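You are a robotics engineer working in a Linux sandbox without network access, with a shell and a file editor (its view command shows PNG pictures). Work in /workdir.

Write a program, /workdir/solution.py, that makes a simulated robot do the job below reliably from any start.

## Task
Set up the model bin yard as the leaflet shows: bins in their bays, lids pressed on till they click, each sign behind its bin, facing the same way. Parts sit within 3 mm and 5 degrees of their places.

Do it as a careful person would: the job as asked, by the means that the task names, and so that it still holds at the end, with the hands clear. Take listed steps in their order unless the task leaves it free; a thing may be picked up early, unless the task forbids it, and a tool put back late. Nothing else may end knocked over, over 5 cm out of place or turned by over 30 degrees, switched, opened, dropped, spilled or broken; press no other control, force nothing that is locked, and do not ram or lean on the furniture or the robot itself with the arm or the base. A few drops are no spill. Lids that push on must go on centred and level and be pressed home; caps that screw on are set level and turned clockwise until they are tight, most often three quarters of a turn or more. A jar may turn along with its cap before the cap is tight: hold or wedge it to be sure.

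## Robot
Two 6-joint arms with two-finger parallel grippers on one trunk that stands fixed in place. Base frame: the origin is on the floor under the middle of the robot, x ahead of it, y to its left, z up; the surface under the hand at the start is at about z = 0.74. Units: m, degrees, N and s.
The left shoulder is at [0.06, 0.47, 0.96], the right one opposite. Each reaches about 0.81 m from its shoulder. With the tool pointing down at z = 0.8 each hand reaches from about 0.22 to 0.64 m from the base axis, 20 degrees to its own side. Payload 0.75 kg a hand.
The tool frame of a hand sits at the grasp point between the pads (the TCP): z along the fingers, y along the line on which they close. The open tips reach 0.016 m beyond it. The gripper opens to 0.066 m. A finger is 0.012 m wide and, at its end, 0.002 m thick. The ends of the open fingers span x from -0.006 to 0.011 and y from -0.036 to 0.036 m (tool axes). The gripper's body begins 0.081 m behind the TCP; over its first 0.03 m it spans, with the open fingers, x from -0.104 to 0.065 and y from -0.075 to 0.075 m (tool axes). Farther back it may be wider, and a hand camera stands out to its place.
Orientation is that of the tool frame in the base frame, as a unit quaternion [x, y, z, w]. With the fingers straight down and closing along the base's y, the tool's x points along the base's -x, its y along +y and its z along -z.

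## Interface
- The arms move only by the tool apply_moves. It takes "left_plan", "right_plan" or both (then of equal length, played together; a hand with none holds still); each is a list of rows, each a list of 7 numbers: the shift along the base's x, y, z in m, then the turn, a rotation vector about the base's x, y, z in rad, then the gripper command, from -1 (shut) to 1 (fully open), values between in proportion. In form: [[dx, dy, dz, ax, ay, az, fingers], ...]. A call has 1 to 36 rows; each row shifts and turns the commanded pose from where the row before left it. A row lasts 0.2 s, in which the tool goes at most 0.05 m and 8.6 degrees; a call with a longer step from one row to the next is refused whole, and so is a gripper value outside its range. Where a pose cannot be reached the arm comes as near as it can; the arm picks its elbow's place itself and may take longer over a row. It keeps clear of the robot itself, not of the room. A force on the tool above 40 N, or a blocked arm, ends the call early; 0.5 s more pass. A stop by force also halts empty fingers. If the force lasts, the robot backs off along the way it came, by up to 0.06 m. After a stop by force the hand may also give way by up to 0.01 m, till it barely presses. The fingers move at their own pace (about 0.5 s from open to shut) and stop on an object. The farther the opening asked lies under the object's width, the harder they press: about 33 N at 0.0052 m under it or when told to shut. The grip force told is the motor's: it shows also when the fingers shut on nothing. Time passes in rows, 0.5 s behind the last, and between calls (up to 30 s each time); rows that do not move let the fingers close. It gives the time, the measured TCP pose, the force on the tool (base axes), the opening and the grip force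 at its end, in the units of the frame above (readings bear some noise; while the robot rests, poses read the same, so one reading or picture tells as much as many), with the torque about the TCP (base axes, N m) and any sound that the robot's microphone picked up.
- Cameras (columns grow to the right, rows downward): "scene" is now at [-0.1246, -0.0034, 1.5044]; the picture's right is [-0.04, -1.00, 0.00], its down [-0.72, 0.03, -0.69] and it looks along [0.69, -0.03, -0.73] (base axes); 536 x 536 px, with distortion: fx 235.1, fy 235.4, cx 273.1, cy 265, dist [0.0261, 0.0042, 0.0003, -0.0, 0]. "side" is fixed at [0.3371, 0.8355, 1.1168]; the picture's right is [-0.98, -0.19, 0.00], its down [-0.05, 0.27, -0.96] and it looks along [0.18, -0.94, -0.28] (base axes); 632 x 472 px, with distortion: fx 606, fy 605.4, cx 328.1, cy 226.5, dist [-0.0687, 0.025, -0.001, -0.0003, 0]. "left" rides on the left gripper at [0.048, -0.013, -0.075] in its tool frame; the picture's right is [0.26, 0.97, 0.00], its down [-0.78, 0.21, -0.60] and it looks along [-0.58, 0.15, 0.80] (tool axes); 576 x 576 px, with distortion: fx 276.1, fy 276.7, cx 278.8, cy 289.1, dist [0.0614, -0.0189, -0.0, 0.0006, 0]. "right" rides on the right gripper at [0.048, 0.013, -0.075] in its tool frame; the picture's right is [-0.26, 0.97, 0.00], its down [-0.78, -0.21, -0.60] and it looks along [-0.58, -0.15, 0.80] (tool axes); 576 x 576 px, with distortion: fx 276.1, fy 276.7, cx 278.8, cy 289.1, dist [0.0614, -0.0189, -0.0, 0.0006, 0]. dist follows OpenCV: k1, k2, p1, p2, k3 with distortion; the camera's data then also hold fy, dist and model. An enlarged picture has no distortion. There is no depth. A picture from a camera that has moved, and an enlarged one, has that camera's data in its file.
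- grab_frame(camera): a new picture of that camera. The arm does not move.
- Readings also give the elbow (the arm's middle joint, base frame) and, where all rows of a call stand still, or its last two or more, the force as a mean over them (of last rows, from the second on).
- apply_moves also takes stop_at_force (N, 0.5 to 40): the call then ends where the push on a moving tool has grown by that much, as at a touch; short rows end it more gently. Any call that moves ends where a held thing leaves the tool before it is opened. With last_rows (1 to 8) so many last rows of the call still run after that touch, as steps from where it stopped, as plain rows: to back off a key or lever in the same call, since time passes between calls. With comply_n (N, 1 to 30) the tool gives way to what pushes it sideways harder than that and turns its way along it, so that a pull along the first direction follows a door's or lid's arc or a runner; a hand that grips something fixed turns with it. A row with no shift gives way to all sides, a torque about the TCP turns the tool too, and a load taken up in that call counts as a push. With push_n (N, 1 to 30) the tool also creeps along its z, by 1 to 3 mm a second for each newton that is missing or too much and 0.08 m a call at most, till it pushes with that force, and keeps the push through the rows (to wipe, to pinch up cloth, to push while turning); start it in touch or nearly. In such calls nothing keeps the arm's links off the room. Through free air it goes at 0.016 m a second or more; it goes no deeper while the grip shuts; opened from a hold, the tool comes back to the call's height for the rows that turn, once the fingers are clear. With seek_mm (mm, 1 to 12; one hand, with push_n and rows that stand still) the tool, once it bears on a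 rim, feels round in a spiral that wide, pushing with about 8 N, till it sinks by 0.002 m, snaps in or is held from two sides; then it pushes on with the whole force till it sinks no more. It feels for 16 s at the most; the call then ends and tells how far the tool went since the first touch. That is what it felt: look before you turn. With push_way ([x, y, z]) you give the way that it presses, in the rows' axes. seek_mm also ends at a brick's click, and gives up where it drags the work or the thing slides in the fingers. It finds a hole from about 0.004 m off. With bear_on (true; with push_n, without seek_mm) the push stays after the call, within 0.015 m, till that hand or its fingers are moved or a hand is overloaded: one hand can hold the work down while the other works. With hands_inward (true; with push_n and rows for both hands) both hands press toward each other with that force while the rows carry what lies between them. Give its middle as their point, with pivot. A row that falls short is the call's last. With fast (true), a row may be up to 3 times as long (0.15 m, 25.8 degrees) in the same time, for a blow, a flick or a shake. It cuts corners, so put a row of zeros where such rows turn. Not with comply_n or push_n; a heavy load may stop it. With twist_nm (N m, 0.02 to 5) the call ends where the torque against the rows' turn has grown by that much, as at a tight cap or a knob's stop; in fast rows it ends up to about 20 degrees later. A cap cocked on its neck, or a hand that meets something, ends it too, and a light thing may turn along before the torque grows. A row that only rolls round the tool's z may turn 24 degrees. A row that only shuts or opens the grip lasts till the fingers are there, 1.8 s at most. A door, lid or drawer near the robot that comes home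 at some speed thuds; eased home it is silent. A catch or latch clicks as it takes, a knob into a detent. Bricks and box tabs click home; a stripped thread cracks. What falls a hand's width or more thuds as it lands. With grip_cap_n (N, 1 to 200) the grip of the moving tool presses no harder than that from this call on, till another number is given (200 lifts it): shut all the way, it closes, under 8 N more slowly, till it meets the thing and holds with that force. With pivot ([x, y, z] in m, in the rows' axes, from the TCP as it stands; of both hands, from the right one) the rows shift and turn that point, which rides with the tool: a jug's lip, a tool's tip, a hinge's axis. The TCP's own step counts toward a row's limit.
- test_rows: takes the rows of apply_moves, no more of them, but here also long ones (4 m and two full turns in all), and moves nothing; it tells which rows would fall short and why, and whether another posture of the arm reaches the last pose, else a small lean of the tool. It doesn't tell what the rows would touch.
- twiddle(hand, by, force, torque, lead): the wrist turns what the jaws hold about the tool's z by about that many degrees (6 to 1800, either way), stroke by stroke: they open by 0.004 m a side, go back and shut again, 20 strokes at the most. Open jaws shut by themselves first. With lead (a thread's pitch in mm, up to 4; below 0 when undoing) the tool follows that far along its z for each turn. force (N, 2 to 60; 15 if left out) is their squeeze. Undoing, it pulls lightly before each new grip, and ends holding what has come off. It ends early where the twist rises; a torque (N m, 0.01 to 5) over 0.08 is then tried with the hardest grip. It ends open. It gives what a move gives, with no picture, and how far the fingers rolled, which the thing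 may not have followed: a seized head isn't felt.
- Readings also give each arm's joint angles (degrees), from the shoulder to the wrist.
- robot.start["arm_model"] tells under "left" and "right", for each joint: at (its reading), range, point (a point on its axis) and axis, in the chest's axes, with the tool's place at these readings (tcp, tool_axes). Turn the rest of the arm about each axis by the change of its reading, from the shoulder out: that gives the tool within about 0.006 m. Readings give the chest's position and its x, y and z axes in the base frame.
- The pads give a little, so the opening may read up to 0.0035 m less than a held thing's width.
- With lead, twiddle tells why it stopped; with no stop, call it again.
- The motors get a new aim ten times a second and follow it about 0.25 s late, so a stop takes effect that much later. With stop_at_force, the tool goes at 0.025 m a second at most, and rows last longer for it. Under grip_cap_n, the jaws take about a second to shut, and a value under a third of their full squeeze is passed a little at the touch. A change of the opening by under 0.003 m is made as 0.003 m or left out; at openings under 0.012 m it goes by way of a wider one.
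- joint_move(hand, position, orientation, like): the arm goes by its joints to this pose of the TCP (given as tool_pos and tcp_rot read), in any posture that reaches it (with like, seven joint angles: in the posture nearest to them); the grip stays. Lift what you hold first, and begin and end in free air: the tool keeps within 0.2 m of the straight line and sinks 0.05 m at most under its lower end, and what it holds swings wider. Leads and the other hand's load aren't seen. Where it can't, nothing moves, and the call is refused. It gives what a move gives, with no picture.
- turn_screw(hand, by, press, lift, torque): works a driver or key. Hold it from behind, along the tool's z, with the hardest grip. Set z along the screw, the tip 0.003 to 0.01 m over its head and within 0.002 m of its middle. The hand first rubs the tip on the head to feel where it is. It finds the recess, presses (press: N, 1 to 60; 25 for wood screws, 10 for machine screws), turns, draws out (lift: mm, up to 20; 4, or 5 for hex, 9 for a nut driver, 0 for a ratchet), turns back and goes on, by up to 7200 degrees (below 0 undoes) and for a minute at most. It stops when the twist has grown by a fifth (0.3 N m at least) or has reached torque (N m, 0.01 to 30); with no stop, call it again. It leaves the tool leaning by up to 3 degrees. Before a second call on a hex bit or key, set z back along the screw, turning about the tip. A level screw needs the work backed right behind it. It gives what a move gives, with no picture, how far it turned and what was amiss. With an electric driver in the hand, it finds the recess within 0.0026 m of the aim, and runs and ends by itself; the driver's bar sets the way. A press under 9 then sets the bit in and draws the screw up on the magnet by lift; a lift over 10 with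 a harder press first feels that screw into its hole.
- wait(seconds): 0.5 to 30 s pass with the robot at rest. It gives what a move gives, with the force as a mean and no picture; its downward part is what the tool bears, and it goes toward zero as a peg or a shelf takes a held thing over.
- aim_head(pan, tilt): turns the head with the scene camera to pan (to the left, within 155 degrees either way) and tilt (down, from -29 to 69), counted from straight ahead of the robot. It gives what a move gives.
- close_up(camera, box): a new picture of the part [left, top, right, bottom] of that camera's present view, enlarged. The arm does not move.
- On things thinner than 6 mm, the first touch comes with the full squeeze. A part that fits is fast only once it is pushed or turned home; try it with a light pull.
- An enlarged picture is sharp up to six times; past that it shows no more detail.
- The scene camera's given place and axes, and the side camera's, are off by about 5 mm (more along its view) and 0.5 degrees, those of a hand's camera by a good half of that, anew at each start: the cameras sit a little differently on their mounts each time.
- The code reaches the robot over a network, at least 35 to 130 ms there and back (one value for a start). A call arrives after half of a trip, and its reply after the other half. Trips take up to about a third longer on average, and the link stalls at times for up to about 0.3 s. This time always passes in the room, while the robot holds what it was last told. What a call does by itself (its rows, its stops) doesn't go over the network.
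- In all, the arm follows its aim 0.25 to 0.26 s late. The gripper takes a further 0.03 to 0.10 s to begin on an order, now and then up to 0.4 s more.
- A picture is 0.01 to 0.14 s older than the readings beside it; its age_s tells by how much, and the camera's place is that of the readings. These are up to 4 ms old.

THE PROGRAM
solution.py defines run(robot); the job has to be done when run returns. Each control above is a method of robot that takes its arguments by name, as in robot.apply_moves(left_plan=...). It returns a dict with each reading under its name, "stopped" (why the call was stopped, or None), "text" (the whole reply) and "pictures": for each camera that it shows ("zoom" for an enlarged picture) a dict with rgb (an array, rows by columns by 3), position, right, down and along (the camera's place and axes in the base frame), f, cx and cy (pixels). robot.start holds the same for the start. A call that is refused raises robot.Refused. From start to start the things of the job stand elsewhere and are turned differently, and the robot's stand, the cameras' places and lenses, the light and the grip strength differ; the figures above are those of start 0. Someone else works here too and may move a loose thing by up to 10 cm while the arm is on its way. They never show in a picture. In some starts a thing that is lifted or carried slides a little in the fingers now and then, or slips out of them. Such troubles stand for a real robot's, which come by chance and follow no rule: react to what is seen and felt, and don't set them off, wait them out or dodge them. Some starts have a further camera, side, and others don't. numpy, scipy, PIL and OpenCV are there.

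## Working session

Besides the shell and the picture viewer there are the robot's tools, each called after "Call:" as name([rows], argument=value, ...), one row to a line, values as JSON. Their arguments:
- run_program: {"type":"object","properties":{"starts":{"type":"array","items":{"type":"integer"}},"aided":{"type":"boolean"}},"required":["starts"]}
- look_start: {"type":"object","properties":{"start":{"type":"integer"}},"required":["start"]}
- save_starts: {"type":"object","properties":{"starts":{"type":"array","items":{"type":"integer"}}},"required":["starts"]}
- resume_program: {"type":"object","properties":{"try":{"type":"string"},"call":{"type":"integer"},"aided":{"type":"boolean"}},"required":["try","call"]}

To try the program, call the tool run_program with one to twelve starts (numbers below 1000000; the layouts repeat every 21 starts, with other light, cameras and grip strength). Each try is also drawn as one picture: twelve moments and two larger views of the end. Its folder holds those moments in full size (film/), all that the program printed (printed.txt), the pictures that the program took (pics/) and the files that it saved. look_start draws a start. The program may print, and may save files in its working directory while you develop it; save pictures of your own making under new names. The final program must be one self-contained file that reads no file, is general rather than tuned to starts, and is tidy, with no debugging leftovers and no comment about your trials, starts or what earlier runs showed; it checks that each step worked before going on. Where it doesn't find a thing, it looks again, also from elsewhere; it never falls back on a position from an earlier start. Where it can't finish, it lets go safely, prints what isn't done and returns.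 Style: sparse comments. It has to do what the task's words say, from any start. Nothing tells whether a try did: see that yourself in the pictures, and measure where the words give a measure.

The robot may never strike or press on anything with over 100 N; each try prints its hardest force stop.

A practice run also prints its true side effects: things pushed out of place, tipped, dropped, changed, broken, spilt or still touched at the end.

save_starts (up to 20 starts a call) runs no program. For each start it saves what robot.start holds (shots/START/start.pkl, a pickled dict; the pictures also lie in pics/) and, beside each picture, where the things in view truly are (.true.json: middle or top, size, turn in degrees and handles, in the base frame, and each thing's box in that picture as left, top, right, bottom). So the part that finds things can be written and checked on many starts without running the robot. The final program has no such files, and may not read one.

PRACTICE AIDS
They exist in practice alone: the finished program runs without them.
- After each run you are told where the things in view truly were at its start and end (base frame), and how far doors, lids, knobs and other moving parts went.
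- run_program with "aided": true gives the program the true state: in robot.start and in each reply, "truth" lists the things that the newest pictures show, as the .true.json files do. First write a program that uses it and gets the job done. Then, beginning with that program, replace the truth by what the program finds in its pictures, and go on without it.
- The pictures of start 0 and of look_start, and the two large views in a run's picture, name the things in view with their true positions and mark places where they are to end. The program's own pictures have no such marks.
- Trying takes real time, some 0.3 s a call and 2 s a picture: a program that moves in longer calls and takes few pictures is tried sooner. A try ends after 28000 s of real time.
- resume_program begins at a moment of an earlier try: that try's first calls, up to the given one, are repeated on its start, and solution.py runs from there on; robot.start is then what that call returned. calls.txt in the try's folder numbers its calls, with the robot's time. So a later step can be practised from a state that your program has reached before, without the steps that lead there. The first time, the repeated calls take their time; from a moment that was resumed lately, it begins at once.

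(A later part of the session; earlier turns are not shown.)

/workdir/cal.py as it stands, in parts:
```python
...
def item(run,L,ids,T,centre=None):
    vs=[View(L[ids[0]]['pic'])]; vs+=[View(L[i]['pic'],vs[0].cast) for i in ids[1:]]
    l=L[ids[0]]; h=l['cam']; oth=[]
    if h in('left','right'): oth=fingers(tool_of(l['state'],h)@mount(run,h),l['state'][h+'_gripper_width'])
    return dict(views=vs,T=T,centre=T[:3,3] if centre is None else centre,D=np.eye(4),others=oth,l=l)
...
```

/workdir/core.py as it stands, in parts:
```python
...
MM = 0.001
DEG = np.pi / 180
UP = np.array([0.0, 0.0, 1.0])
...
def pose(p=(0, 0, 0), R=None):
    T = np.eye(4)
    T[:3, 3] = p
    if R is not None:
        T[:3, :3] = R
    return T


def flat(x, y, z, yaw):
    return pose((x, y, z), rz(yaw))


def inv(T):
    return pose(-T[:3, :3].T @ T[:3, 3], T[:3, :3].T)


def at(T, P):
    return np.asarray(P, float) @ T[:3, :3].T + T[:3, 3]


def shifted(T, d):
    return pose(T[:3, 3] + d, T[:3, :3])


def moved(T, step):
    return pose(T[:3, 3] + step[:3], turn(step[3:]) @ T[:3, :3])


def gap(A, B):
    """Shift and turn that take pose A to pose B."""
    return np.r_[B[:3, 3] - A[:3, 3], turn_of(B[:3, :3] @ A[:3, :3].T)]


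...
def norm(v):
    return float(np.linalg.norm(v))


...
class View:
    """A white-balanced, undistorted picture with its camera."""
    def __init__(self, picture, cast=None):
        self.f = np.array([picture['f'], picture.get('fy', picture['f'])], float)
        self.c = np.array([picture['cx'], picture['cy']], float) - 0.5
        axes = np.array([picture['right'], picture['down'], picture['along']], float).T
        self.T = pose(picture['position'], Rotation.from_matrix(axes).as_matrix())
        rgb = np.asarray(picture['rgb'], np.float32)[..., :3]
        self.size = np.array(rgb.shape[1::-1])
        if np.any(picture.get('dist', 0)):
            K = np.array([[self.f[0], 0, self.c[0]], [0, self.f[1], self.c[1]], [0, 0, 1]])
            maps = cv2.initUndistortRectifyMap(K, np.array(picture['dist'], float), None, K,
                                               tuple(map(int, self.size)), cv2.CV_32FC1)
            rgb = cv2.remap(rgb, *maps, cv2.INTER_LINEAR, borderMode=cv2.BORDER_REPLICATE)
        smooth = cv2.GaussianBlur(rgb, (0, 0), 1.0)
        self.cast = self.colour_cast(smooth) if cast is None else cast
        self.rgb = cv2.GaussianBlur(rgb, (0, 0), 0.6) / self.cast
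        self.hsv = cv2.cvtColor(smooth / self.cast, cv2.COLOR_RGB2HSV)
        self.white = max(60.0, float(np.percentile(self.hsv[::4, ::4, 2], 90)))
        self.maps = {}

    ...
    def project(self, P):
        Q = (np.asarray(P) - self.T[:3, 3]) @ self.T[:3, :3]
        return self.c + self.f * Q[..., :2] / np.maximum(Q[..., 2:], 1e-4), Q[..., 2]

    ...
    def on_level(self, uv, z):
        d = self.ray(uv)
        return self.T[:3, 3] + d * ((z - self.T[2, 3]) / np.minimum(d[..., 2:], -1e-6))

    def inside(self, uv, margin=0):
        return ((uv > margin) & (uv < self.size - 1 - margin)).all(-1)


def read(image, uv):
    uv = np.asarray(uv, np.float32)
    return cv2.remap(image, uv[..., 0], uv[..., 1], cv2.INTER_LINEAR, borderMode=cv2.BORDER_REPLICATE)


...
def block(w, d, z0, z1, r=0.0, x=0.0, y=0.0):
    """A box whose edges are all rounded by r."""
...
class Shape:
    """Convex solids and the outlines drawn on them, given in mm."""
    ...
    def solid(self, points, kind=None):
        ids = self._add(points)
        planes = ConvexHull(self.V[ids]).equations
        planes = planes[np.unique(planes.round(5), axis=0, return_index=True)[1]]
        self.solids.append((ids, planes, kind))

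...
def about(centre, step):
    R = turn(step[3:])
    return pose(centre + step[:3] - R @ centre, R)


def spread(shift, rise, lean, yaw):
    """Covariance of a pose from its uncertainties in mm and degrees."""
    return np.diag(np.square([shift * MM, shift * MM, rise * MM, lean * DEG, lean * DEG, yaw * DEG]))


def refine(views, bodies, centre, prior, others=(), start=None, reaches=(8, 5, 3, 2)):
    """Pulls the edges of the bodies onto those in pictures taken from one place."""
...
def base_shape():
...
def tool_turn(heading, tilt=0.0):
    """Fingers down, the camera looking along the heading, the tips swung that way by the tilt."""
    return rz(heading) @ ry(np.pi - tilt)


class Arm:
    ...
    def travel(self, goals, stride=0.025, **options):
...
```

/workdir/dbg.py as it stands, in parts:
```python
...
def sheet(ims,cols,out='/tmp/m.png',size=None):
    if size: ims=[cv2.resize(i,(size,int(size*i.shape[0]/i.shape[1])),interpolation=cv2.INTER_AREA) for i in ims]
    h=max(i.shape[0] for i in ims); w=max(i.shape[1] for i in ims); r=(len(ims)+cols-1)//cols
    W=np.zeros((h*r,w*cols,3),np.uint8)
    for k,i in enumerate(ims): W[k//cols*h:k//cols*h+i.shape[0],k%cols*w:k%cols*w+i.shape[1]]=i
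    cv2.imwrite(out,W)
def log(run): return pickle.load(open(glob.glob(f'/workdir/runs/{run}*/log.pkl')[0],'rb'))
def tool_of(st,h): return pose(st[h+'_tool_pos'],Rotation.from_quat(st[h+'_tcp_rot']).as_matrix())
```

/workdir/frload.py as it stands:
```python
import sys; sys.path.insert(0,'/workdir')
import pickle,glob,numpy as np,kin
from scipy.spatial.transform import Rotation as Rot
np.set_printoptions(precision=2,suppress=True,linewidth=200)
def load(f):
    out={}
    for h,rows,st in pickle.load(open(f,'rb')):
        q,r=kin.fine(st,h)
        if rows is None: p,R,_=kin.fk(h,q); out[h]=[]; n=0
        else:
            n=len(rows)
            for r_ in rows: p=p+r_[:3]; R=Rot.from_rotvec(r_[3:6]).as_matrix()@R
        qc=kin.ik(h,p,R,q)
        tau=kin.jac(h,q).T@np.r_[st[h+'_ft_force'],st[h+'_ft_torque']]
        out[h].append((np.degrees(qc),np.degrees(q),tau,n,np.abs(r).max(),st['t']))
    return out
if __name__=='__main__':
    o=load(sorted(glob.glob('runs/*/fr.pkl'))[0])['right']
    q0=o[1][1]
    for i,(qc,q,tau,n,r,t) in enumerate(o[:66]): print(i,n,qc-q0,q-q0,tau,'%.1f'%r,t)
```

```bash
cd /workdir && cat > /tmp/l.py <<'E'
from frload import *
D=[[] for _ in range(6)]
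for f in sorted(glob.glob('runs/*/fr.pkl')):
    o=load(f)
    for h in o:
        qc=np.array([x[0] for x in o[h]]);q=np.array([x[1] for x in o[h]]); n=np.array([x[3] for x in o[h]])
        d=qc-q; mv=np.r_[0,np.abs(np.diff(qc,axis=0)).max(1)]>1e-3
        for j in range(6):
            i=np.arange(126,len(q)); i=i[mv[i]]
            dq=q[i,j]-q[i-1,j]; up=d[i,j][dq>.4]; dn=d[i,j][dq<-.4]
            c=(np.median(up)+np.median(dn))/2
            print(f[-14:-7],h,j,'centre %.2f half %.2f sd %.2f %.2f'%(c,(np.median(up)-np.median(dn))/2,up.std(),dn.std()),end=' | ' if j%3<2 else '\n')
            i=np.arange(5,len(q)); i=i[mv[i]]
            D[j]+=list(zip(qc[i,j]-q[i-1,j]-c,q[i,j]-q[i-1,j],n[i]))
for j in range(6):
    A=np.array(D[j]); A[A[:,0]<0,:2]*=-1; e=[0,.1,.2,.3,.4,.5,.65,.8,1,1.3,1.7,3]
    print(j,' '.join('%.2f:%.2f(%.2f)'%(A[m,0].mean(),A[m,1].mean(),(A[m,1]-A[m,0]*(a>.4)).std()) for a,b in zip(e,e[1:]) if (m:=(A[:,0]>=a)&(A[:,0]<b)).sum()>3))
    m=A[:,0]>(.9 if j==1 else .5); print('    by rows',[(k,np.round((A[m&(A[:,2]==k),0]-A[m&(A[:,2]==k),1]).mean(),2),np.round((A[m&(A[:,2]==k),0]-A[m&(A[:,2]==k),1]).std(),2)) for k in(1,2,4)])
E
./py /tmp/l.py 2>&1 | sed 's/np.float64//g'
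```

```text
numpy/_core/fromnumeric.py:3860: RuntimeWarning: Mean of empty slice.
  return _methods._mean(a, axis=axis, dtype=dtype,
numpy/_core/_methods.py:144: RuntimeWarning: invalid value encountered in scalar divide
  ret = ret.dtype.type(ret / rcount)
numpy/_core/_methods.py:222: RuntimeWarning: Degrees of freedom <= 0 for slice
  ret = _var(a, axis=axis, dtype=dtype, out=out, ddof=ddof,
numpy/_core/_methods.py:180: RuntimeWarning: invalid value encountered in divide
  arrmean = um.true_divide(arrmean, div, out=arrmean,
numpy/_core/_methods.py:214: RuntimeWarning: invalid value encountered in scalar divide
  ret = ret.dtype.type(ret / rcount)
_start1 right 0 centre -0.31 half 0.16 sd 0.08 0.14 | _start1 right 1 centre -0.22 half 0.71 sd 0.12 0.06 | _start1 right 2 centre -0.29 half 0.27 sd 0.14 0.10
_start1 right 3 centre 0.66 half 0.22 sd 0.16 0.14 | _start1 right 4 centre 0.06 half 0.19 sd 0.17 0.14 | _start1 right 5 centre -0.72 half 0.09 sd 0.18 0.18
_start1 left 0 centre 0.20 half 0.07 sd 0.07 0.05 | _start1 left 1 centre nan half nan sd nan nan | _start1 left 2 centre -0.07 half 0.30 sd 0.19 0.12
_start1 left 3 centre -1.00 half 0.19 sd 0.13 0.13 | _start1 left 4 centre -0.74 half 0.17 sd 0.22 0.22 | _start1 left 5 centre 0.67 half 0.17 sd 0.16 0.14
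_start8 right 0 centre -0.17 half 0.13 sd 0.07 0.07 | _start8 right 1 centre nan half nan sd 0.11 nan | _start8 right 2 centre -0.32 half 0.31 sd 0.04 0.09
_start8 right 3 centre 0.49 half 0.23 sd 0.15 0.15 | _start8 right 4 centre -0.01 half 0.28 sd 0.16 0.17 | _start8 right 5 centre -0.43 half 0.16 sd 0.17 0.19
_start8 left 0 centre 0.16 half 0.14 sd 0.11 0.10 | _start8 left 1 centre -0.61 half 0.75 sd 0.00 0.03 | _start8 left 2 centre 0.04 half 0.19 sd 0.20 0.10
_start8 left 3 centre -1.08 half 0.22 sd 0.13 0.14 | _start8 left 4 centre -0.75 half 0.17 sd 0.20 0.24 | _start8 left 5 centre 0.50 half 0.18 sd 0.14 0.21
0 0.05:0.00(0.02) 0.13:0.03(0.05) 0.26:0.08(0.08) 0.35:0.17(0.11) 0.45:0.24(0.11) 0.57:0.39(0.11) 0.71:0.54(0.10) 0.88:0.75(0.08) 1.10:0.98(0.12) 1.45:1.33(0.09)
    by rows [(1, (0.16), (0.12)), (2, (0.15), (0.09)), (4, (0.16), (0.1))]
1 0.05:0.00(0.02) 0.14:0.00(0.02) 0.25:0.01(0.03) 0.35:0.00(0.03) 0.46:0.01(0.03) 0.57:0.01(0.05) 0.70:0.03(0.06) 0.87:0.12(0.10) 1.14:0.38(0.10)
    by rows [(1, (0.77), (0.06)), (2, (0.7), (0.05)), (4, (0.78), (0.12))]
2 0.05:0.00(0.03) 0.14:0.02(0.06) 0.25:0.03(0.07) 0.34:0.05(0.09) 0.45:0.10(0.11) 0.56:0.18(0.15) 0.70:0.27(0.18) 0.86:0.52(0.18) 1.14:0.72(0.14)
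    by rows [(1, (0.39), (0.16)), (2, (0.41), (0.17)), (4, (0.35), (0.16))]
3 0.04:0.01(0.05) 0.15:0.05(0.09) 0.24:0.09(0.12) 0.34:0.14(0.13) 0.44:0.24(0.15) 0.57:0.40(0.18) 0.73:0.51(0.10) 0.88:0.70(0.11) 1.12:0.89(0.12) 1.47:1.25(0.16) 2.24:1.97(0.14)
    by rows [(1, (0.23), (0.16)), (2, (0.21), (0.12)), (4, (0.2), (0.14))]
4 0.05:0.01(0.08) 0.14:0.04(0.12) 0.25:0.10(0.14) 0.35:0.16(0.15) 0.45:0.22(0.19) 0.57:0.32(0.21) 0.71:0.44(0.21) 0.89:0.66(0.19) 1.14:0.94(0.19) 1.49:1.25(0.16) 2.14:1.89(0.22)
    by rows [(1, (0.26), (0.2)), (2, (0.27), (0.18)), (4, (0.22), (0.2))]
5 0.05:0.01(0.09) 0.15:0.04(0.10) 0.24:0.09(0.16) 0.34:0.12(0.18) 0.45:0.25(0.22) 0.58:0.38(0.22) 0.71:0.55(0.19) 0.89:0.67(0.25) 1.13:0.98(0.14) 1.50:1.31(0.17) 2.25:2.08(0.19)
    by rows [(1, (0.21), (0.22)), (2, (0.15), (0.17)), (4, (0.18), (0.15))]
```

```bash
cd /workdir && cat > /tmp/l.py <<'E'
from cal import *
L=log('008'); ims=[]
for i in (13,15,21,24,17,27):
    l=L[i]; v=View(l['pic']); im=np.clip((v.rgb[...,::-1]/255)**.45*300,0,255).astype(np.uint8)
    T=tool_of(l['state'],'right'); D=moved(np.eye(4),np.zeros(6))
    c=v.T[:3,3]; D=about(c,-np.r_[.004,.002,-.005,np.array([3.3,-2.0,-4.0])*DEG]); T=D@T
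    im=cv2.resize(im,None,fx=2,fy=2,interpolation=cv2.INTER_CUBIC)
    B=block(169,150,-111,-81,x=-19.5)*MM; uv=(v.project(at(T,B))[0]*2+.5).astype(int)
    for a,b in[(0,1),(1,2),(2,3),(3,0),(4,5),(5,6),(6,7),(7,4),(0,4),(1,5),(2,6),(3,7)]: cv2.line(im,tuple(uv[a]),tuple(uv[b]),(0,255,0) if a<8 else 0,1)
    u=v.project(at(T,[[0,0,0],[.03,0,0],[0,.03,0]]))[0]*2; u=u.astype(int); cv2.line(im,tuple(u[0]),tuple(u[1]),(0,0,255),1); cv2.line(im,tuple(u[0]),tuple(u[2]),(255,0,0),1)
    ims.append(im[500:1100,200:840])
sheet(ims,3)
E
./py /tmp/l.py
```

```text
(no output)
```

View /tmp/m.png

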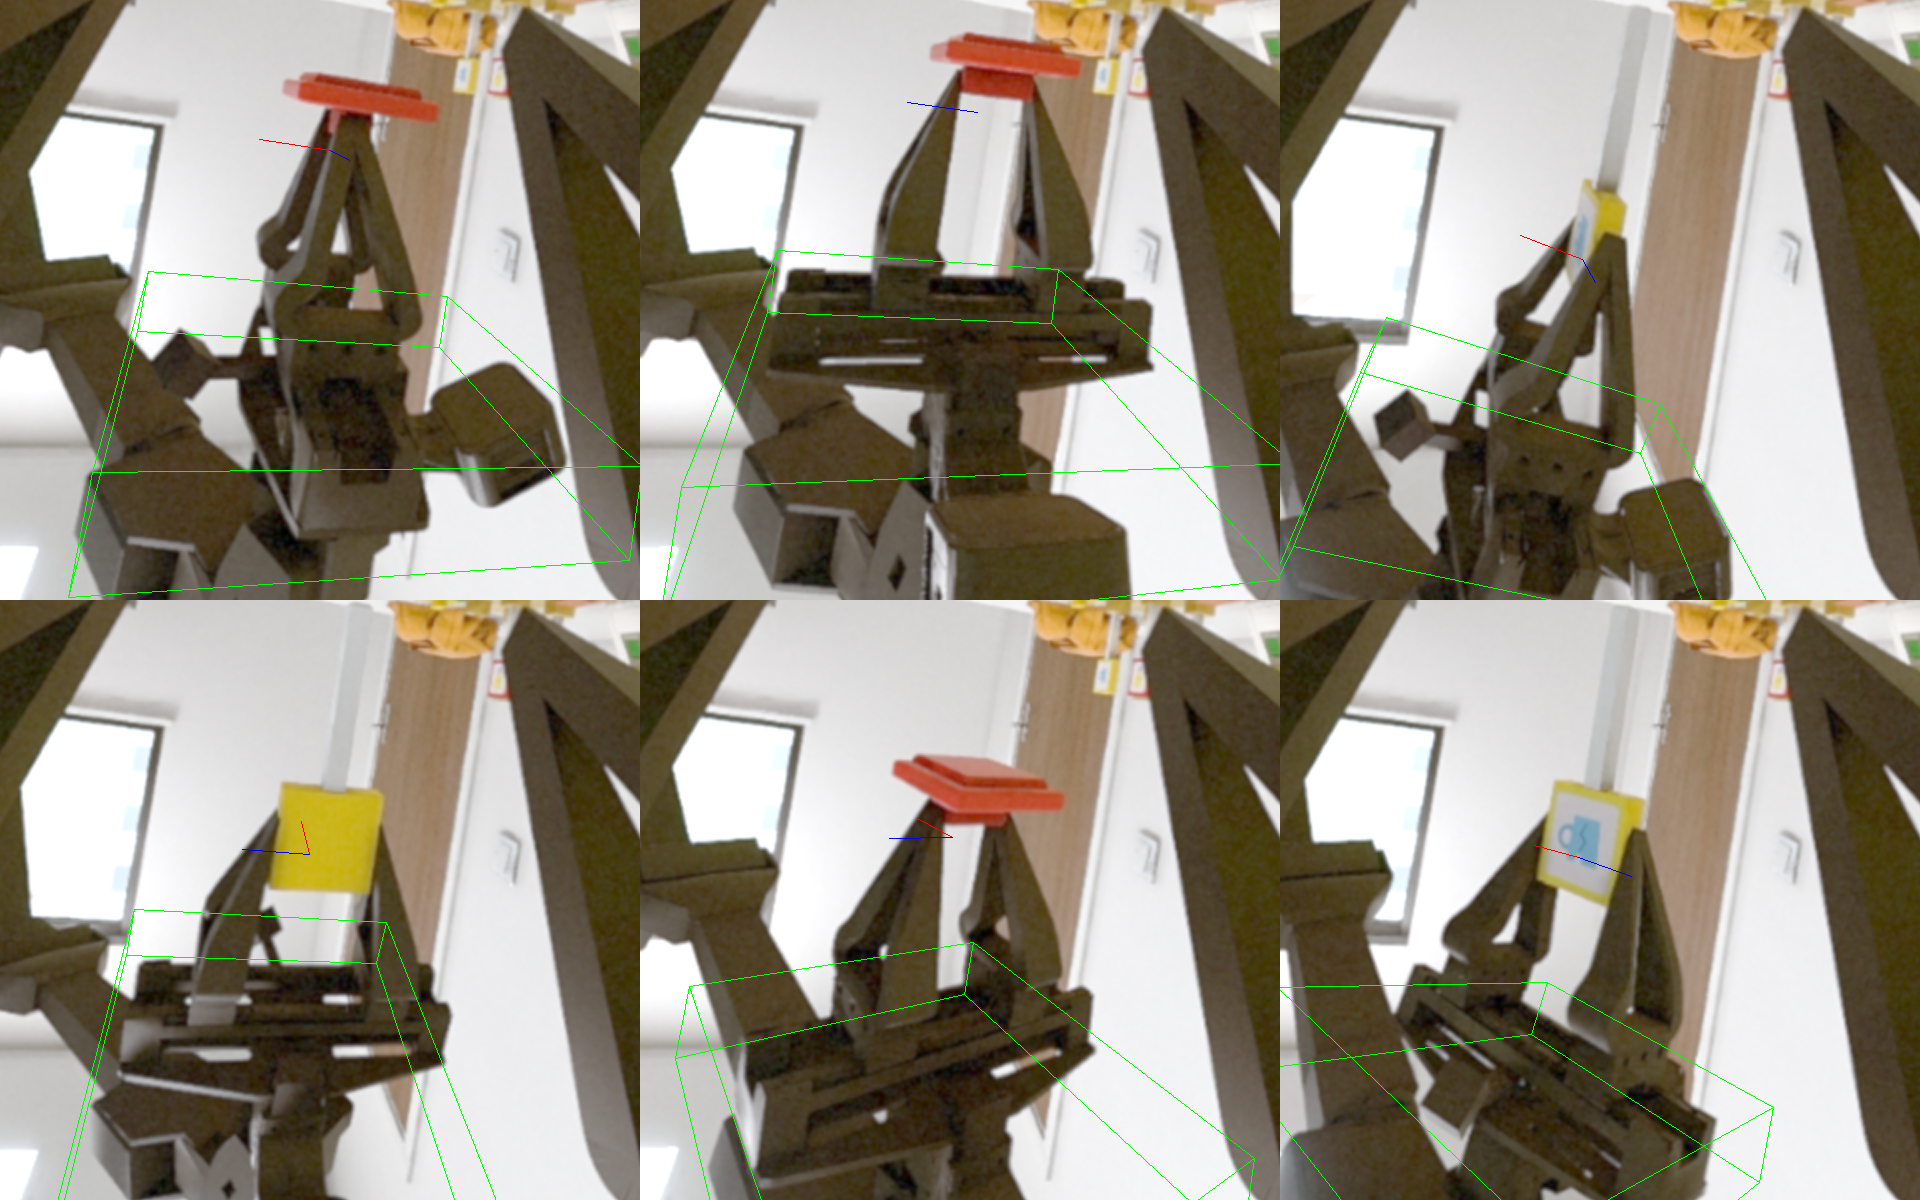

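```bash
cd /workdir && ./py -c "
from dbg import *
L=log('005')
for i in (2,5,7):
    p=L[i]['pic']; print({k:(v if k!='rgb' else v.shape) for k,v in p.items()})
" && cat >> src/d_parts.py <<'E'


def hand_shape():
    shape = Shape()
    shape.solid(block(80, 150, -115, -81))
    shape.solid(block(66, 50, -145, -81, x=-71))
    shape.solid(block(34, 56, -100, -62, x=51))
    shape.solid(block(90, 90, -250, -115))
    return shape


HAND_BODY = hand_shape()


class Thing:
    def __init__(self, kind, colour):
        self.kind, self.colour = kind, colour
        self.name = 'base' if kind == 'base' else f'{colour} {kind}'
        self.shape = base_shape() if kind == 'base' else {'bin': bin_shape, 'lid': lid_shape, 'sign': sign_shape}[kind](colour)
        self.middle = np.vstack([self.shape.V[ids] for ids, _, tint in self.shape.solids if tint == colour][:1]).mean(0)
        self.T = None

    def body(self, T=None):
        return self.shape, self.T if T is None else T

    def centre(self, T=None):
        return at(self.T if T is None else T, self.middle)
E
cat > src/f_find.py <<'E'


# ---------------------------------------------------------------- finding things on the table

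TABLE = 0.74
FIELD = np.array([[0.15, -0.68], [0.95, 0.68]])


def plan_view(wide, tiles):
    """The scene camera's pictures joined into one that looks straight down, a pixel to a millimetre."""
    eye = wide.T[:3, 3]
    rows, columns = np.round((FIELD[1] - FIELD[0]) / MM).astype(int)
    x, y = np.meshgrid(FIELD[1, 0] - MM * np.arange(rows), FIELD[1, 1] - MM * np.arange(columns), indexing='ij')
    ground = np.stack([x, y, np.full_like(x, TABLE)], -1)
    rough = read(wide.raw, wide.project(ground)[0])
    rgb = rough.copy()
    for tile in tiles:
        uv = tile.project(ground)[0]
        covered = tile.inside(uv, 1)
        if covered.any():
            sharp = read(tile.raw, uv)[covered]
            rgb[covered] = sharp * rough[covered].mean() / sharp.mean()
    cy, cx = (FIELD[1] - eye[:2]) / MM + 0.5
    return View({'rgb': rgb, 'position': eye, 'right': [0, -1, 0], 'down': [-1, 0, 0], 'along': -UP,
                 'f': (eye[2] - TABLE) / MM, 'cx': cx, 'cy': cy}, wide.cast)


def painted(view, bodies, corner, size, colour):
    """A window in which 1 marks the colour, 2 what is black, 3 the first body's rest and 4 the other bodies."""
    canvas = np.zeros(size[::-1], np.uint8)
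    layers = []
    for number, (shape, T) in enumerate(bodies):
        uv, depth = view.project(at(T, shape.V))
        for ids, _, kind in shape.solids:
            if depth[ids].min() > 0.005:
                mark = 4 if number else 1 if kind == colour else 2 if kind == 'black' else 3
                layers.append((norm(at(T, shape.V[ids].mean(0)) - view.T[:3, 3]) + 0.2 * (kind == 'dark'), uv[ids], mark))
    for _, points, mark in sorted(layers, key=lambda layer: -layer[0]):
        cv2.fillConvexPoly(canvas, cv2.convexHull(np.round((points - corner) * 16).astype(np.int32)), mark, shift=4)
    shape, T = bodies[0]
    sight = at(inv(T), view.T[:3, 3])
    panel = [a for a, _, kind, normal in shape.lines if kind == 'pale' and normal @ (sight - shape.V[a]) > 0]
    if panel:
        points = view.project(at(T, shape.V[panel]))[0]
        cv2.fillConvexPoly(canvas, cv2.convexHull(np.round((points - corner) * 16).astype(np.int32)), 3, shift=4)
    return canvas


def window(image, corner, size):
    return cv2.warpAffine(image, np.array([[1, 0, -corner[0]], [0, 1, -corner[1]]], float), tuple(map(int, size)))


def frame_of(view, thing, T, border):
    uv = np.clip(view.project(at(T, thing.shape.V))[0], -200, view.size + 200)
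    corner = np.floor(uv.min(0)).astype(int) - border
    return corner, np.ceil(uv.max(0)).astype(int) + border - corner


def likeness(view, thing, T, others=()):
    """How well the thing's colours agree with the picture there, from 0 to 1."""
    corner, size = frame_of(view, thing, T, 12)
    marks = painted(view, [thing.body(T), *others], corner, size, thing.colour)
    seen = window(np.ones(view.size[::-1], np.float32), corner, size) > 0
    tint, black = window(view.tint(thing.colour), corner, size), window(view.tint('black'), corner, size)
    own, wheels = (marks == 1) & seen, (marks == 2) & seen
    near = cv2.dilate(own.astype(np.uint8), np.ones((17, 17))).astype(bool) & ~own & (marks != 4)
    return (tint[own].sum() + 2 * black[wheels].sum()) / (own.sum() + 2 * wheels.sum() + tint[near].sum() + 30)


def patches(view, colour, least):
    mask = cv2.morphologyEx((view.tint(colour) > 0.5).astype(np.uint8), cv2.MORPH_CLOSE, np.ones((5, 5)))
    _, _, stats, middles = cv2.connectedComponentsWithStats(mask)
    found = []
    for (x, y, w, h, area), middle in zip(stats[1:], middles[1:]):
        if area >= least:
            found.append(middle)
            if min(w, h) > 20 and 90 < max(w, h) < 260 and colour != 'brown':
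                found += [np.array([x + w * a, y + h * b]) for a in (0.25, 0.75) for b in (0.25, 0.75)]
    return found


def guesses(view, thing, rests, reach=24):
    """Places where a patch of the thing's colour has the thing's outline, the best first."""
    tint, black = view.tint(thing.colour), view.tint('black')
    found = []
    for middle, rest in itertools.product(patches(view, thing.colour, 1500 if thing.kind == 'base' else 250), rests):
        ground = view.on_level(middle, thing.centre(rest)[2])
        for yaw in np.arange(0, 360, 6 if thing.kind == 'base' else 15) * DEG:
            T = flat(0, 0, 0, yaw) @ rest
            T = shifted(T, ground - thing.centre(T))
            corner, size = frame_of(view, thing, T, 8)
            marks = painted(view, [thing.body(T)], corner, size, thing.colour)
            own, wheels = (marks == 1).astype(np.float32), (marks == 2).astype(np.float32)
            weights = own - (cv2.dilate(own, np.ones((15, 15))) - own)
            score = cv2.matchTemplate(window(tint, corner - reach, size + 2 * reach), weights, cv2.TM_CCORR)
            if wheels.any():
                score += cv2.matchTemplate(window(black, corner - reach, size + 2 * reach), 2 * wheels, cv2.TM_CCORR)
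            _, best, _, place = cv2.minMaxLoc(score / (own.sum() + 2 * wheels.sum() + 30))
            found.append((best, shifted(T, view.on_level(middle + np.array(place) - reach, ground[2]) - ground)))
    kept = []
    for best, T in sorted(found, key=lambda item: -item[0]):
        if best > 0.25 and all(norm(gap(T, other)[:3]) > 0.02 or norm(gap(T, other)[3:]) > 25 * DEG for other in kept):
            kept.append(T)
    return kept


def find(view, thing, rests, others=(), tries=10):
    """The pose in which the thing best fits the plan view, and how well."""
    best = (0, None)
    for T in guesses(view, thing, rests)[:tries]:
        fit = refine([view], [thing.body(T)], thing.centre(T), spread(10, 1, 0.3, 10), others, reaches=(8, 5, 3, 2))
        T = fit.D @ T
        score = np.sqrt(fit.share * likeness(view, thing, T, others)) * min(1, fit.count / 15)
        best = max(best, (score, T), key=lambda item: item[0])
    return best
E
python3 - <<'E'
s=open('/workdir/src/b_vision.py').read()
s=s.replace("        smooth = cv2.GaussianBlur(rgb, (0, 0), 1.0)\n","        self.raw = rgb\n        smooth = cv2.GaussianBlur(rgb, (0, 0), 1.0)\n")
open('/workdir/src/b_vision.py','w').write(s)
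E
cat > solution.py <<'E'
import sys; sys.path.insert(0,'/workdir')
from core import *
import pickle
def run(robot):
    arms={h:Arm(robot,h) for h in('left','right')}
    for a in arms.values(): a.travel([pose((.33,a.shoulder[1]*1.06,1.05),tool_turn(0))],.045)
    sc=robot.grab_frame(camera='scene'); wide=View(sc['pictures']['scene']); tiles=[]
    for y in(.38,0,-.38):
        u,v=wide.project([.53,y,TABLE])[0]
        tiles.append(robot.close_up(camera='scene',box=[float(x) for x in(u-68,v-68,u+68,v+68)])['pictures']['zoom'])
    pickle.dump((sc,tiles),open('scene.pkl','wb'))
E
```

```text
{'position': array([-0.125, -0.003,  1.504]), 'right': array([-0.042, -0.999,  0.   ]), 'down': array([-0.725,  0.03 , -0.688]), 'along': array([ 0.688, -0.029, -0.726]), 'f': 1411.3, 'cx': 329.5, 'cy': 98.9, 'age_s': 0.043, 'rgb': (536, 536, 3)}
{'position': array([-0.125, -0.003,  1.504]), 'right': array([-0.042, -0.999,  0.   ]), 'down': array([-0.725,  0.03 , -0.688]), 'along': array([ 0.688, -0.029, -0.726]), 'f': 1411.3, 'cx': 329.5, 'cy': 98.9, 'age_s': 0.029, 'rgb': (536, 536, 3)}
{'position': array([-0.125, -0.003,  1.504]), 'right': array([-0.042, -0.999,  0.   ]), 'down': array([-0.725,  0.03 , -0.688]), 'along': array([ 0.688, -0.029, -0.726]), 'f': 235.1, 'cx': 273.1, 'cy': 265.0, 'fy': 235.4, 'dist': array([ 0.026,  0.004,  0.   , -0.   ,  0.   ]), 'model': 'radial', 'age_s': 0.047, 'rgb': (536, 536, 3)}
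```

Call:
run_program(starts=[2,3,4,6,8,16], aided=true)

```text
start 2: the program crashed; ended at 6 s after 3 calls; force stops 0; side effects: none; picture: runs/010_start2/film.png
truly, at the start (base frame, m): bin yard base middle [0.499, 0.061, 0.76], turned -32.0 degrees; blue model bin middle [0.613, 0.43, 0.786], turned -69.0 degrees; apple core sign middle [0.688, -0.193, 0.815], turned -90.0 degrees; yellow model bin middle [0.51, 0.419, 0.786], turned 124.0 degrees; cracked cup sign middle [0.628, -0.293, 0.815], turned -90.0 degrees; red model bin middle [0.633, 0.325, 0.786], turned 18.0 degrees; light bulb sign middle [0.628, -0.193, 0.815], turned -90.0 degrees; green model bin middle [0.531, 0.296, 0.786], turned -87.0 degrees; bottle sign middle [0.688, -0.293, 0.815], turned -90.0 degrees; blue bin lid middle [0.484, -0.292, 0.76], turned -90.0 degrees; yellow bin lid middle [0.571, -0.292, 0.76], turned -90.0 degrees; red bin lid middle [0.485, -0.192, 0.76], turned -90.0 degrees; green bin lid middle [0.572, -0.192, 0.76], turned -90.0 degrees; lid and sign board middle [0.583, -0.242, 0.755], turned -90.0 degrees; model bin board middle [0.568, 0.362, 0.744], turned -77.0 degrees
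truly, at the end (base frame, m): bin yard base middle [0.499, 0.061, 0.76], turned -32.0 degrees; blue model bin middle [0.613, 0.43, 0.786], turned -69.0 degrees; apple core sign middle [0.688, -0.193, 0.815], turned -90.0 degrees; yellow model bin middle [0.51, 0.419, 0.786], turned 124.0 degrees; cracked cup sign middle [0.628, -0.293, 0.815], turned -90.0 degrees; red model bin middle [0.633, 0.325, 0.786], turned 18.0 degrees; light bulb sign middle [0.628, -0.193, 0.815], turned -90.0 degrees; green model bin middle [0.531, 0.296, 0.786], turned -87.0 degrees; bottle sign middle [0.688, -0.293, 0.815], turned -90.0 degrees; blue bin lid middle [0.484, -0.292, 0.76], turned -90.0 degrees; yellow bin lid middle [0.571, -0.292, 0.76], turned -90.0 degrees; red bin lid middle [0.485, -0.192, 0.76], turned -90.0 degrees; green bin lid middle [0.572, -0.192, 0.76], turned -90.0 degrees; model bin board middle [0.568, 0.362, 0.744], turned -77.0 degrees; green two-by-four brick middle [0.451, 0.8, 0.752], turned 91.0 degrees; orange t-shirt middle [0.675, -0.516, 0.768], its own corners (two of the hem, then the upper outer ends) [[0.738, -0.534, 0.742], [0.71, -0.447, 0.742], [0.679, -0.42, 0.741], [0.719, -0.598, 0.741]], the middle of its top edge [0.575, -0.495, 0.742], 20% lying open
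Traceback (most recent call last):
  File "solution.py", line 9, in run
    u,v=wide.project([.53,y,TABLE])[0]
                            ^^^^^
NameError: name 'TABLE' is not defined

start 3: the program crashed; ended at 5 s after 3 calls; force stops 0; side effects: none; picture: runs/010_start3/film.png
truly, at the start (base frame, m): bin yard base middle [0.602, -0.091, 0.76], turned -93.0 degrees; blue model bin middle [0.642, 0.304, 0.786], turned -81.0 degrees; apple core sign middle [0.69, -0.349, 0.815], turned -90.0 degrees; yellow model bin middle [0.529, 0.298, 0.786], turned -169.0 degrees; cracked cup sign middle [0.629, -0.449, 0.815], turned -90.0 degrees; red model bin middle [0.622, 0.186, 0.786], turned 112.0 degrees; light bulb sign middle [0.63, -0.349, 0.815], turned -90.0 degrees; green model bin middle [0.533, 0.192, 0.786], turned -99.0 degrees; bottle sign middle [0.689, -0.449, 0.815], turned -90.0 degrees; blue bin lid middle [0.471, -0.439, 0.76], turned -134.0 degrees; yellow bin lid middle [0.573, -0.449, 0.76], turned -90.0 degrees; red bin lid middle [0.486, -0.349, 0.76], turned -90.0 degrees; green bin lid middle [0.573, -0.349, 0.76], turned -90.0 degrees; lid and sign board middle [0.584, -0.399, 0.755], turned -90.0 degrees; model bin board middle [0.584, 0.248, 0.744], turned -89.0 degrees
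truly, at the end (base frame, m): bin yard base middle [0.602, -0.091, 0.76], turned -93.0 degrees; blue model bin middle [0.642, 0.304, 0.786], turned -81.0 degrees; apple core sign middle [0.69, -0.349, 0.815], turned -90.0 degrees; yellow model bin middle [0.529, 0.298, 0.786], turned -169.0 degrees; cracked cup sign middle [0.629, -0.449, 0.815], turned -90.0 degrees; red model bin middle [0.622, 0.186, 0.786], turned 112.0 degrees; light bulb sign middle [0.63, -0.349, 0.815], turned -90.0 degrees; green model bin middle [0.533, 0.192, 0.786], turned -99.0 degrees; bottle sign middle [0.689, -0.449, 0.815], turned -90.0 degrees; blue bin lid middle [0.471, -0.439, 0.76], turned -134.0 degrees; yellow bin lid middle [0.573, -0.449, 0.76], turned -90.0 degrees; red bin lid middle [0.486, -0.349, 0.76], turned -90.0 degrees; green bin lid middle [0.573, -0.349, 0.76], turned -90.0 degrees; green two-by-four brick middle [0.451, 0.65, 0.752], turned 91.0 degrees; blue two-by-two brick middle [0.511, 0.633, 0.752], turned -92.0 degrees; lid and sign board middle [0.584, -0.399, 0.755], turned -90.0 degrees
Traceback (most recent call last):
  File "solution.py", line 9, in run
    u,v=wide.project([.53,y,TABLE])[0]
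                            ^^^^^
NameError: name 'TABLE' is not defined

start 4: the program crashed; ended at 6 s after 3 calls; force stops 0; side effects: none; picture: runs/010_start4/film.png
truly, at the start (base frame, m): bin yard base middle [0.558, -0.04, 0.76], turned 57.0 degrees; blue model bin middle [0.638, 0.36, 0.786], turned -75.0 degrees; apple core sign middle [0.69, -0.302, 0.815], turned -90.0 degrees; yellow model bin middle [0.526, 0.342, 0.786], turned -163.0 degrees; cracked cup sign middle [0.63, -0.402, 0.815], turned -90.0 degrees; red model bin middle [0.647, 0.254, 0.786], turned 12.0 degrees; light bulb sign middle [0.63, -0.302, 0.815], turned -90.0 degrees; green model bin middle [0.542, 0.236, 0.786], turned -93.0 degrees; bottle sign middle [0.69, -0.402, 0.815], turned -90.0 degrees; blue bin lid middle [0.486, -0.402, 0.76], turned -90.0 degrees; yellow bin lid middle [0.573, -0.402, 0.76], turned -90.0 degrees; red bin lid middle [0.486, -0.302, 0.76], turned -90.0 degrees; green bin lid middle [0.573, -0.302, 0.76], turned -90.0 degrees; model bin board middle [0.586, 0.298, 0.744], turned -83.0 degrees
truly, at the end (base frame, m): bin yard base middle [0.558, -0.04, 0.76], turned 57.0 degrees; blue model bin middle [0.638, 0.36, 0.786], turned -75.0 degrees; apple core sign middle [0.69, -0.302, 0.815], turned -90.0 degrees; yellow model bin middle [0.526, 0.342, 0.786], turned -163.0 degrees; cracked cup sign middle [0.63, -0.402, 0.815], turned -90.0 degrees; red model bin middle [0.647, 0.254, 0.786], turned 12.0 degrees; light bulb sign middle [0.63, -0.302, 0.815], turned -90.0 degrees; green model bin middle [0.542, 0.236, 0.786], turned -93.0 degrees; bottle sign middle [0.69, -0.402, 0.815], turned -90.0 degrees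; blue bin lid middle [0.486, -0.402, 0.76], turned -90.0 degrees; yellow bin lid middle [0.573, -0.402, 0.76], turned -90.0 degrees; red bin lid middle [0.486, -0.302, 0.76], turned -90.0 degrees; green bin lid middle [0.573, -0.302, 0.76], turned -90.0 degrees; green two-by-four brick middle [0.451, 0.7, 0.752], turned 91.0 degrees; blue two-by-two brick middle [0.511, 0.683, 0.752], turned -92.0 degrees; lid and sign board middle [0.585, -0.352, 0.755], turned -90.0 degrees
Traceback (most recent call last):
  File "solution.py", line 9, in run
    u,v=wide.project([.53,y,TABLE])[0]
                            ^^^^^
NameError: name 'TABLE' is not defined

start 6: the program crashed; ended at 6 s after 3 calls; force stops 0; side effects: none; picture: runs/010_start6/film.png
truly, at the start (base frame, m): bin yard base middle [0.522, -0.011, 0.76], turned -160.0 degrees; blue model bin middle [0.64, 0.319, 0.786], turned -74.0 degrees; apple core sign middle [0.677, -0.293, 0.815], turned -93.0 degrees; yellow model bin middle [0.539, 0.34, 0.786], turned -171.0 degrees; cracked cup sign middle [0.613, -0.39, 0.815], turned -93.0 degrees; red model bin middle [0.635, 0.24, 0.786], turned 92.0 degrees; light bulb sign middle [0.617, -0.29, 0.815], turned -93.0 degrees; green model bin middle [0.54, 0.233, 0.786], turned -101.0 degrees; bottle sign middle [0.672, -0.393, 0.815], turned -93.0 degrees; blue bin lid middle [0.469, -0.384, 0.76], turned -93.0 degrees; yellow bin lid middle [0.556, -0.388, 0.76], turned -93.0 degrees; red bin lid middle [0.46, -0.292, 0.76], turned -120.0 degrees; green bin lid middle [0.55, -0.298, 0.76], turned -105.0 degrees; lid and sign board middle [0.57, -0.338, 0.755], turned -93.0 degrees
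truly, at the end (base frame, m): bin yard base middle [0.522, -0.011, 0.76], turned -160.0 degrees; blue model bin middle [0.64, 0.319, 0.786], turned -74.0 degrees; apple core sign middle [0.677, -0.293, 0.815], turned -93.0 degrees; yellow model bin middle [0.539, 0.34, 0.786], turned -171.0 degrees; cracked cup sign middle [0.613, -0.39, 0.815], turned -93.0 degrees; red model bin middle [0.635, 0.24, 0.786], turned 92.0 degrees; light bulb sign middle [0.617, -0.29, 0.815], turned -93.0 degrees; green model bin middle [0.54, 0.233, 0.786], turned -101.0 degrees; bottle sign middle [0.672, -0.393, 0.815], turned -93.0 degrees; blue bin lid middle [0.469, -0.384, 0.76], turned -93.0 degrees; yellow bin lid middle [0.556, -0.388, 0.76], turned -93.0 degrees; red bin lid middle [0.46, -0.292, 0.76], turned -120.0 degrees; green bin lid middle [0.55, -0.298, 0.76], turned -105.0 degrees; green two-by-four brick middle [0.451, 0.7, 0.752], turned 91.0 degrees; blue two-by-two brick middle [0.511, 0.683, 0.752], turned -92.0 degrees; lid and sign board middle [0.57, -0.338, 0.755], turned -93.0 degrees
Traceback (most recent call last):
  File "solution.py", line 9, in run
    u,v=wide.project([.53,y,TABLE])[0]
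                            ^^^^^
NameError: name 'TABLE' is not defined

start 8: the program crashed; ended at 3 s after 3 calls; force stops 0; side effects: none; picture: runs/010_start8/film.png
truly, at the start (base frame, m): bin yard base middle [0.529, -0.143, 0.76], turned 20.0 degrees; blue model bin middle [0.648, 0.252, 0.786], turned 118.0 degrees; apple core sign middle [0.69, -0.352, 0.815], turned -90.0 degrees; yellow model bin middle [0.562, 0.257, 0.786], turned 156.0 degrees; cracked cup sign middle [0.63, -0.452, 0.815], turned -90.0 degrees; red model bin middle [0.656, 0.135, 0.786], turned 16.0 degrees; light bulb sign middle [0.63, -0.352, 0.815], turned -90.0 degrees; green model bin middle [0.538, 0.128, 0.786], turned -108.0 degrees; bottle sign middle [0.69, -0.452, 0.815], turned -90.0 degrees; blue bin lid middle [0.486, -0.452, 0.76], turned -90.0 degrees; yellow bin lid middle [0.573, -0.452, 0.76], turned -90.0 degrees; red bin lid middle [0.486, -0.352, 0.76], turned -90.0 degrees; green bin lid middle [0.565, -0.361, 0.76], turned -2.0 degrees; green two-by-four brick middle [0.451, 0.65, 0.752], turned 91.0 degrees; blue two-by-two brick middle [0.511, 0.633, 0.752], turned -92.0 degrees; black two-by-four building plate middle [0.583, 0.619, 0.745], turned -89.0 degrees
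truly, at the end (base frame, m): bin yard base middle [0.529, -0.143, 0.76], turned 20.0 degrees; blue model bin middle [0.648, 0.252, 0.786], turned 118.0 degrees; apple core sign middle [0.69, -0.352, 0.815], turned -90.0 degrees; yellow model bin middle [0.562, 0.257, 0.786], turned 156.0 degrees; cracked cup sign middle [0.63, -0.452, 0.815], turned -90.0 degrees; red model bin middle [0.656, 0.135, 0.786], turned 16.0 degrees; light bulb sign middle [0.63, -0.352, 0.815], turned -90.0 degrees; green model bin middle [0.538, 0.128, 0.786], turned -108.0 degrees; bottle sign middle [0.69, -0.452, 0.815], turned -90.0 degrees; blue bin lid middle [0.486, -0.452, 0.76], turned -90.0 degrees; yellow bin lid middle [0.573, -0.452, 0.76], turned -90.0 degrees; red bin lid middle [0.486, -0.352, 0.76], turned -90.0 degrees; green bin lid middle [0.565, -0.361, 0.76], turned -2.0 degrees; green two-by-four brick middle [0.451, 0.65, 0.752], turned 91.0 degrees; blue two-by-two brick middle [0.511, 0.633, 0.752], turned -92.0 degrees; lid and sign board middle [0.585, -0.402, 0.755], turned -90.0 degrees
Traceback (most recent call last):
  File "solution.py", line 9, in run
    u,v=wide.project([.53,y,TABLE])[0]
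                            ^^^^^
NameError: name 'TABLE' is not defined

start 16: the program crashed; ended at 6 s after 3 calls; force stops 0; side effects: none; picture: runs/010_start16/film.png
truly, at the start (base frame, m): bin yard base middle [0.528, 0.046, 0.76], turned -168.0 degrees; blue model bin middle [0.635, 0.415, 0.786], turned 111.0 degrees; apple core sign middle [0.69, -0.202, 0.815], turned -90.0 degrees; yellow model bin middle [0.534, 0.443, 0.786], turned 167.0 degrees; cracked cup sign middle [0.63, -0.302, 0.815], turned -90.0 degrees; red model bin middle [0.595, 0.307, 0.786], turned -18.0 degrees; light bulb sign middle [0.63, -0.202, 0.815], turned -90.0 degrees; green model bin middle [0.476, 0.34, 0.786], turned -67.0 degrees; bottle sign middle [0.69, -0.302, 0.815], turned -90.0 degrees; blue bin lid middle [0.486, -0.302, 0.76], turned -90.0 degrees; yellow bin lid middle [0.572, -0.321, 0.76], turned 68.0 degrees; red bin lid middle [0.472, -0.193, 0.76], turned 50.0 degrees; green bin lid middle [0.573, -0.202, 0.76], turned -90.0 degrees; lid and sign board middle [0.585, -0.252, 0.755], turned -90.0 degrees
truly, at the end (base frame, m): bin yard base middle [0.528, 0.046, 0.76], turned -168.0 degrees; blue model bin middle [0.635, 0.415, 0.786], turned 111.0 degrees; apple core sign middle [0.69, -0.202, 0.815], turned -90.0 degrees; yellow model bin middle [0.534, 0.443, 0.786], turned 167.0 degrees; cracked cup sign middle [0.63, -0.302, 0.815], turned -90.0 degrees; red model bin middle [0.595, 0.307, 0.786], turned -18.0 degrees; light bulb sign middle [0.63, -0.202, 0.815], turned -90.0 degrees; green model bin middle [0.476, 0.34, 0.786], turned -67.0 degrees; bottle sign middle [0.69, -0.302, 0.815], turned -90.0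 degrees; blue bin lid middle [0.486, -0.302, 0.76], turned -90.0 degrees; yellow bin lid middle [0.572, -0.321, 0.76], turned 68.0 degrees; red bin lid middle [0.472, -0.193, 0.76], turned 50.0 degrees; green bin lid middle [0.573, -0.202, 0.76], turned -90.0 degrees; model bin board middle [0.564, 0.375, 0.744], turned -113.0 degrees; orange t-shirt middle [0.675, -0.516, 0.768], its own corners (two of the hem, then the upper outer ends) [[0.738, -0.534, 0.742], [0.709, -0.447, 0.742], [0.679, -0.42, 0.741], [0.719, -0.598, 0.741]], the middle of its top edge [0.575, -0.495, 0.742], 20% lying open; green two-by-four brick middle [0.451, 0.8, 0.752], turned 91.0 degrees
Traceback (most recent call last):
  File "solution.py", line 9, in run
    u,v=wide.project([.53,y,TABLE])[0]
                            ^^^^^
NameError: name 'TABLE' is not defined
```

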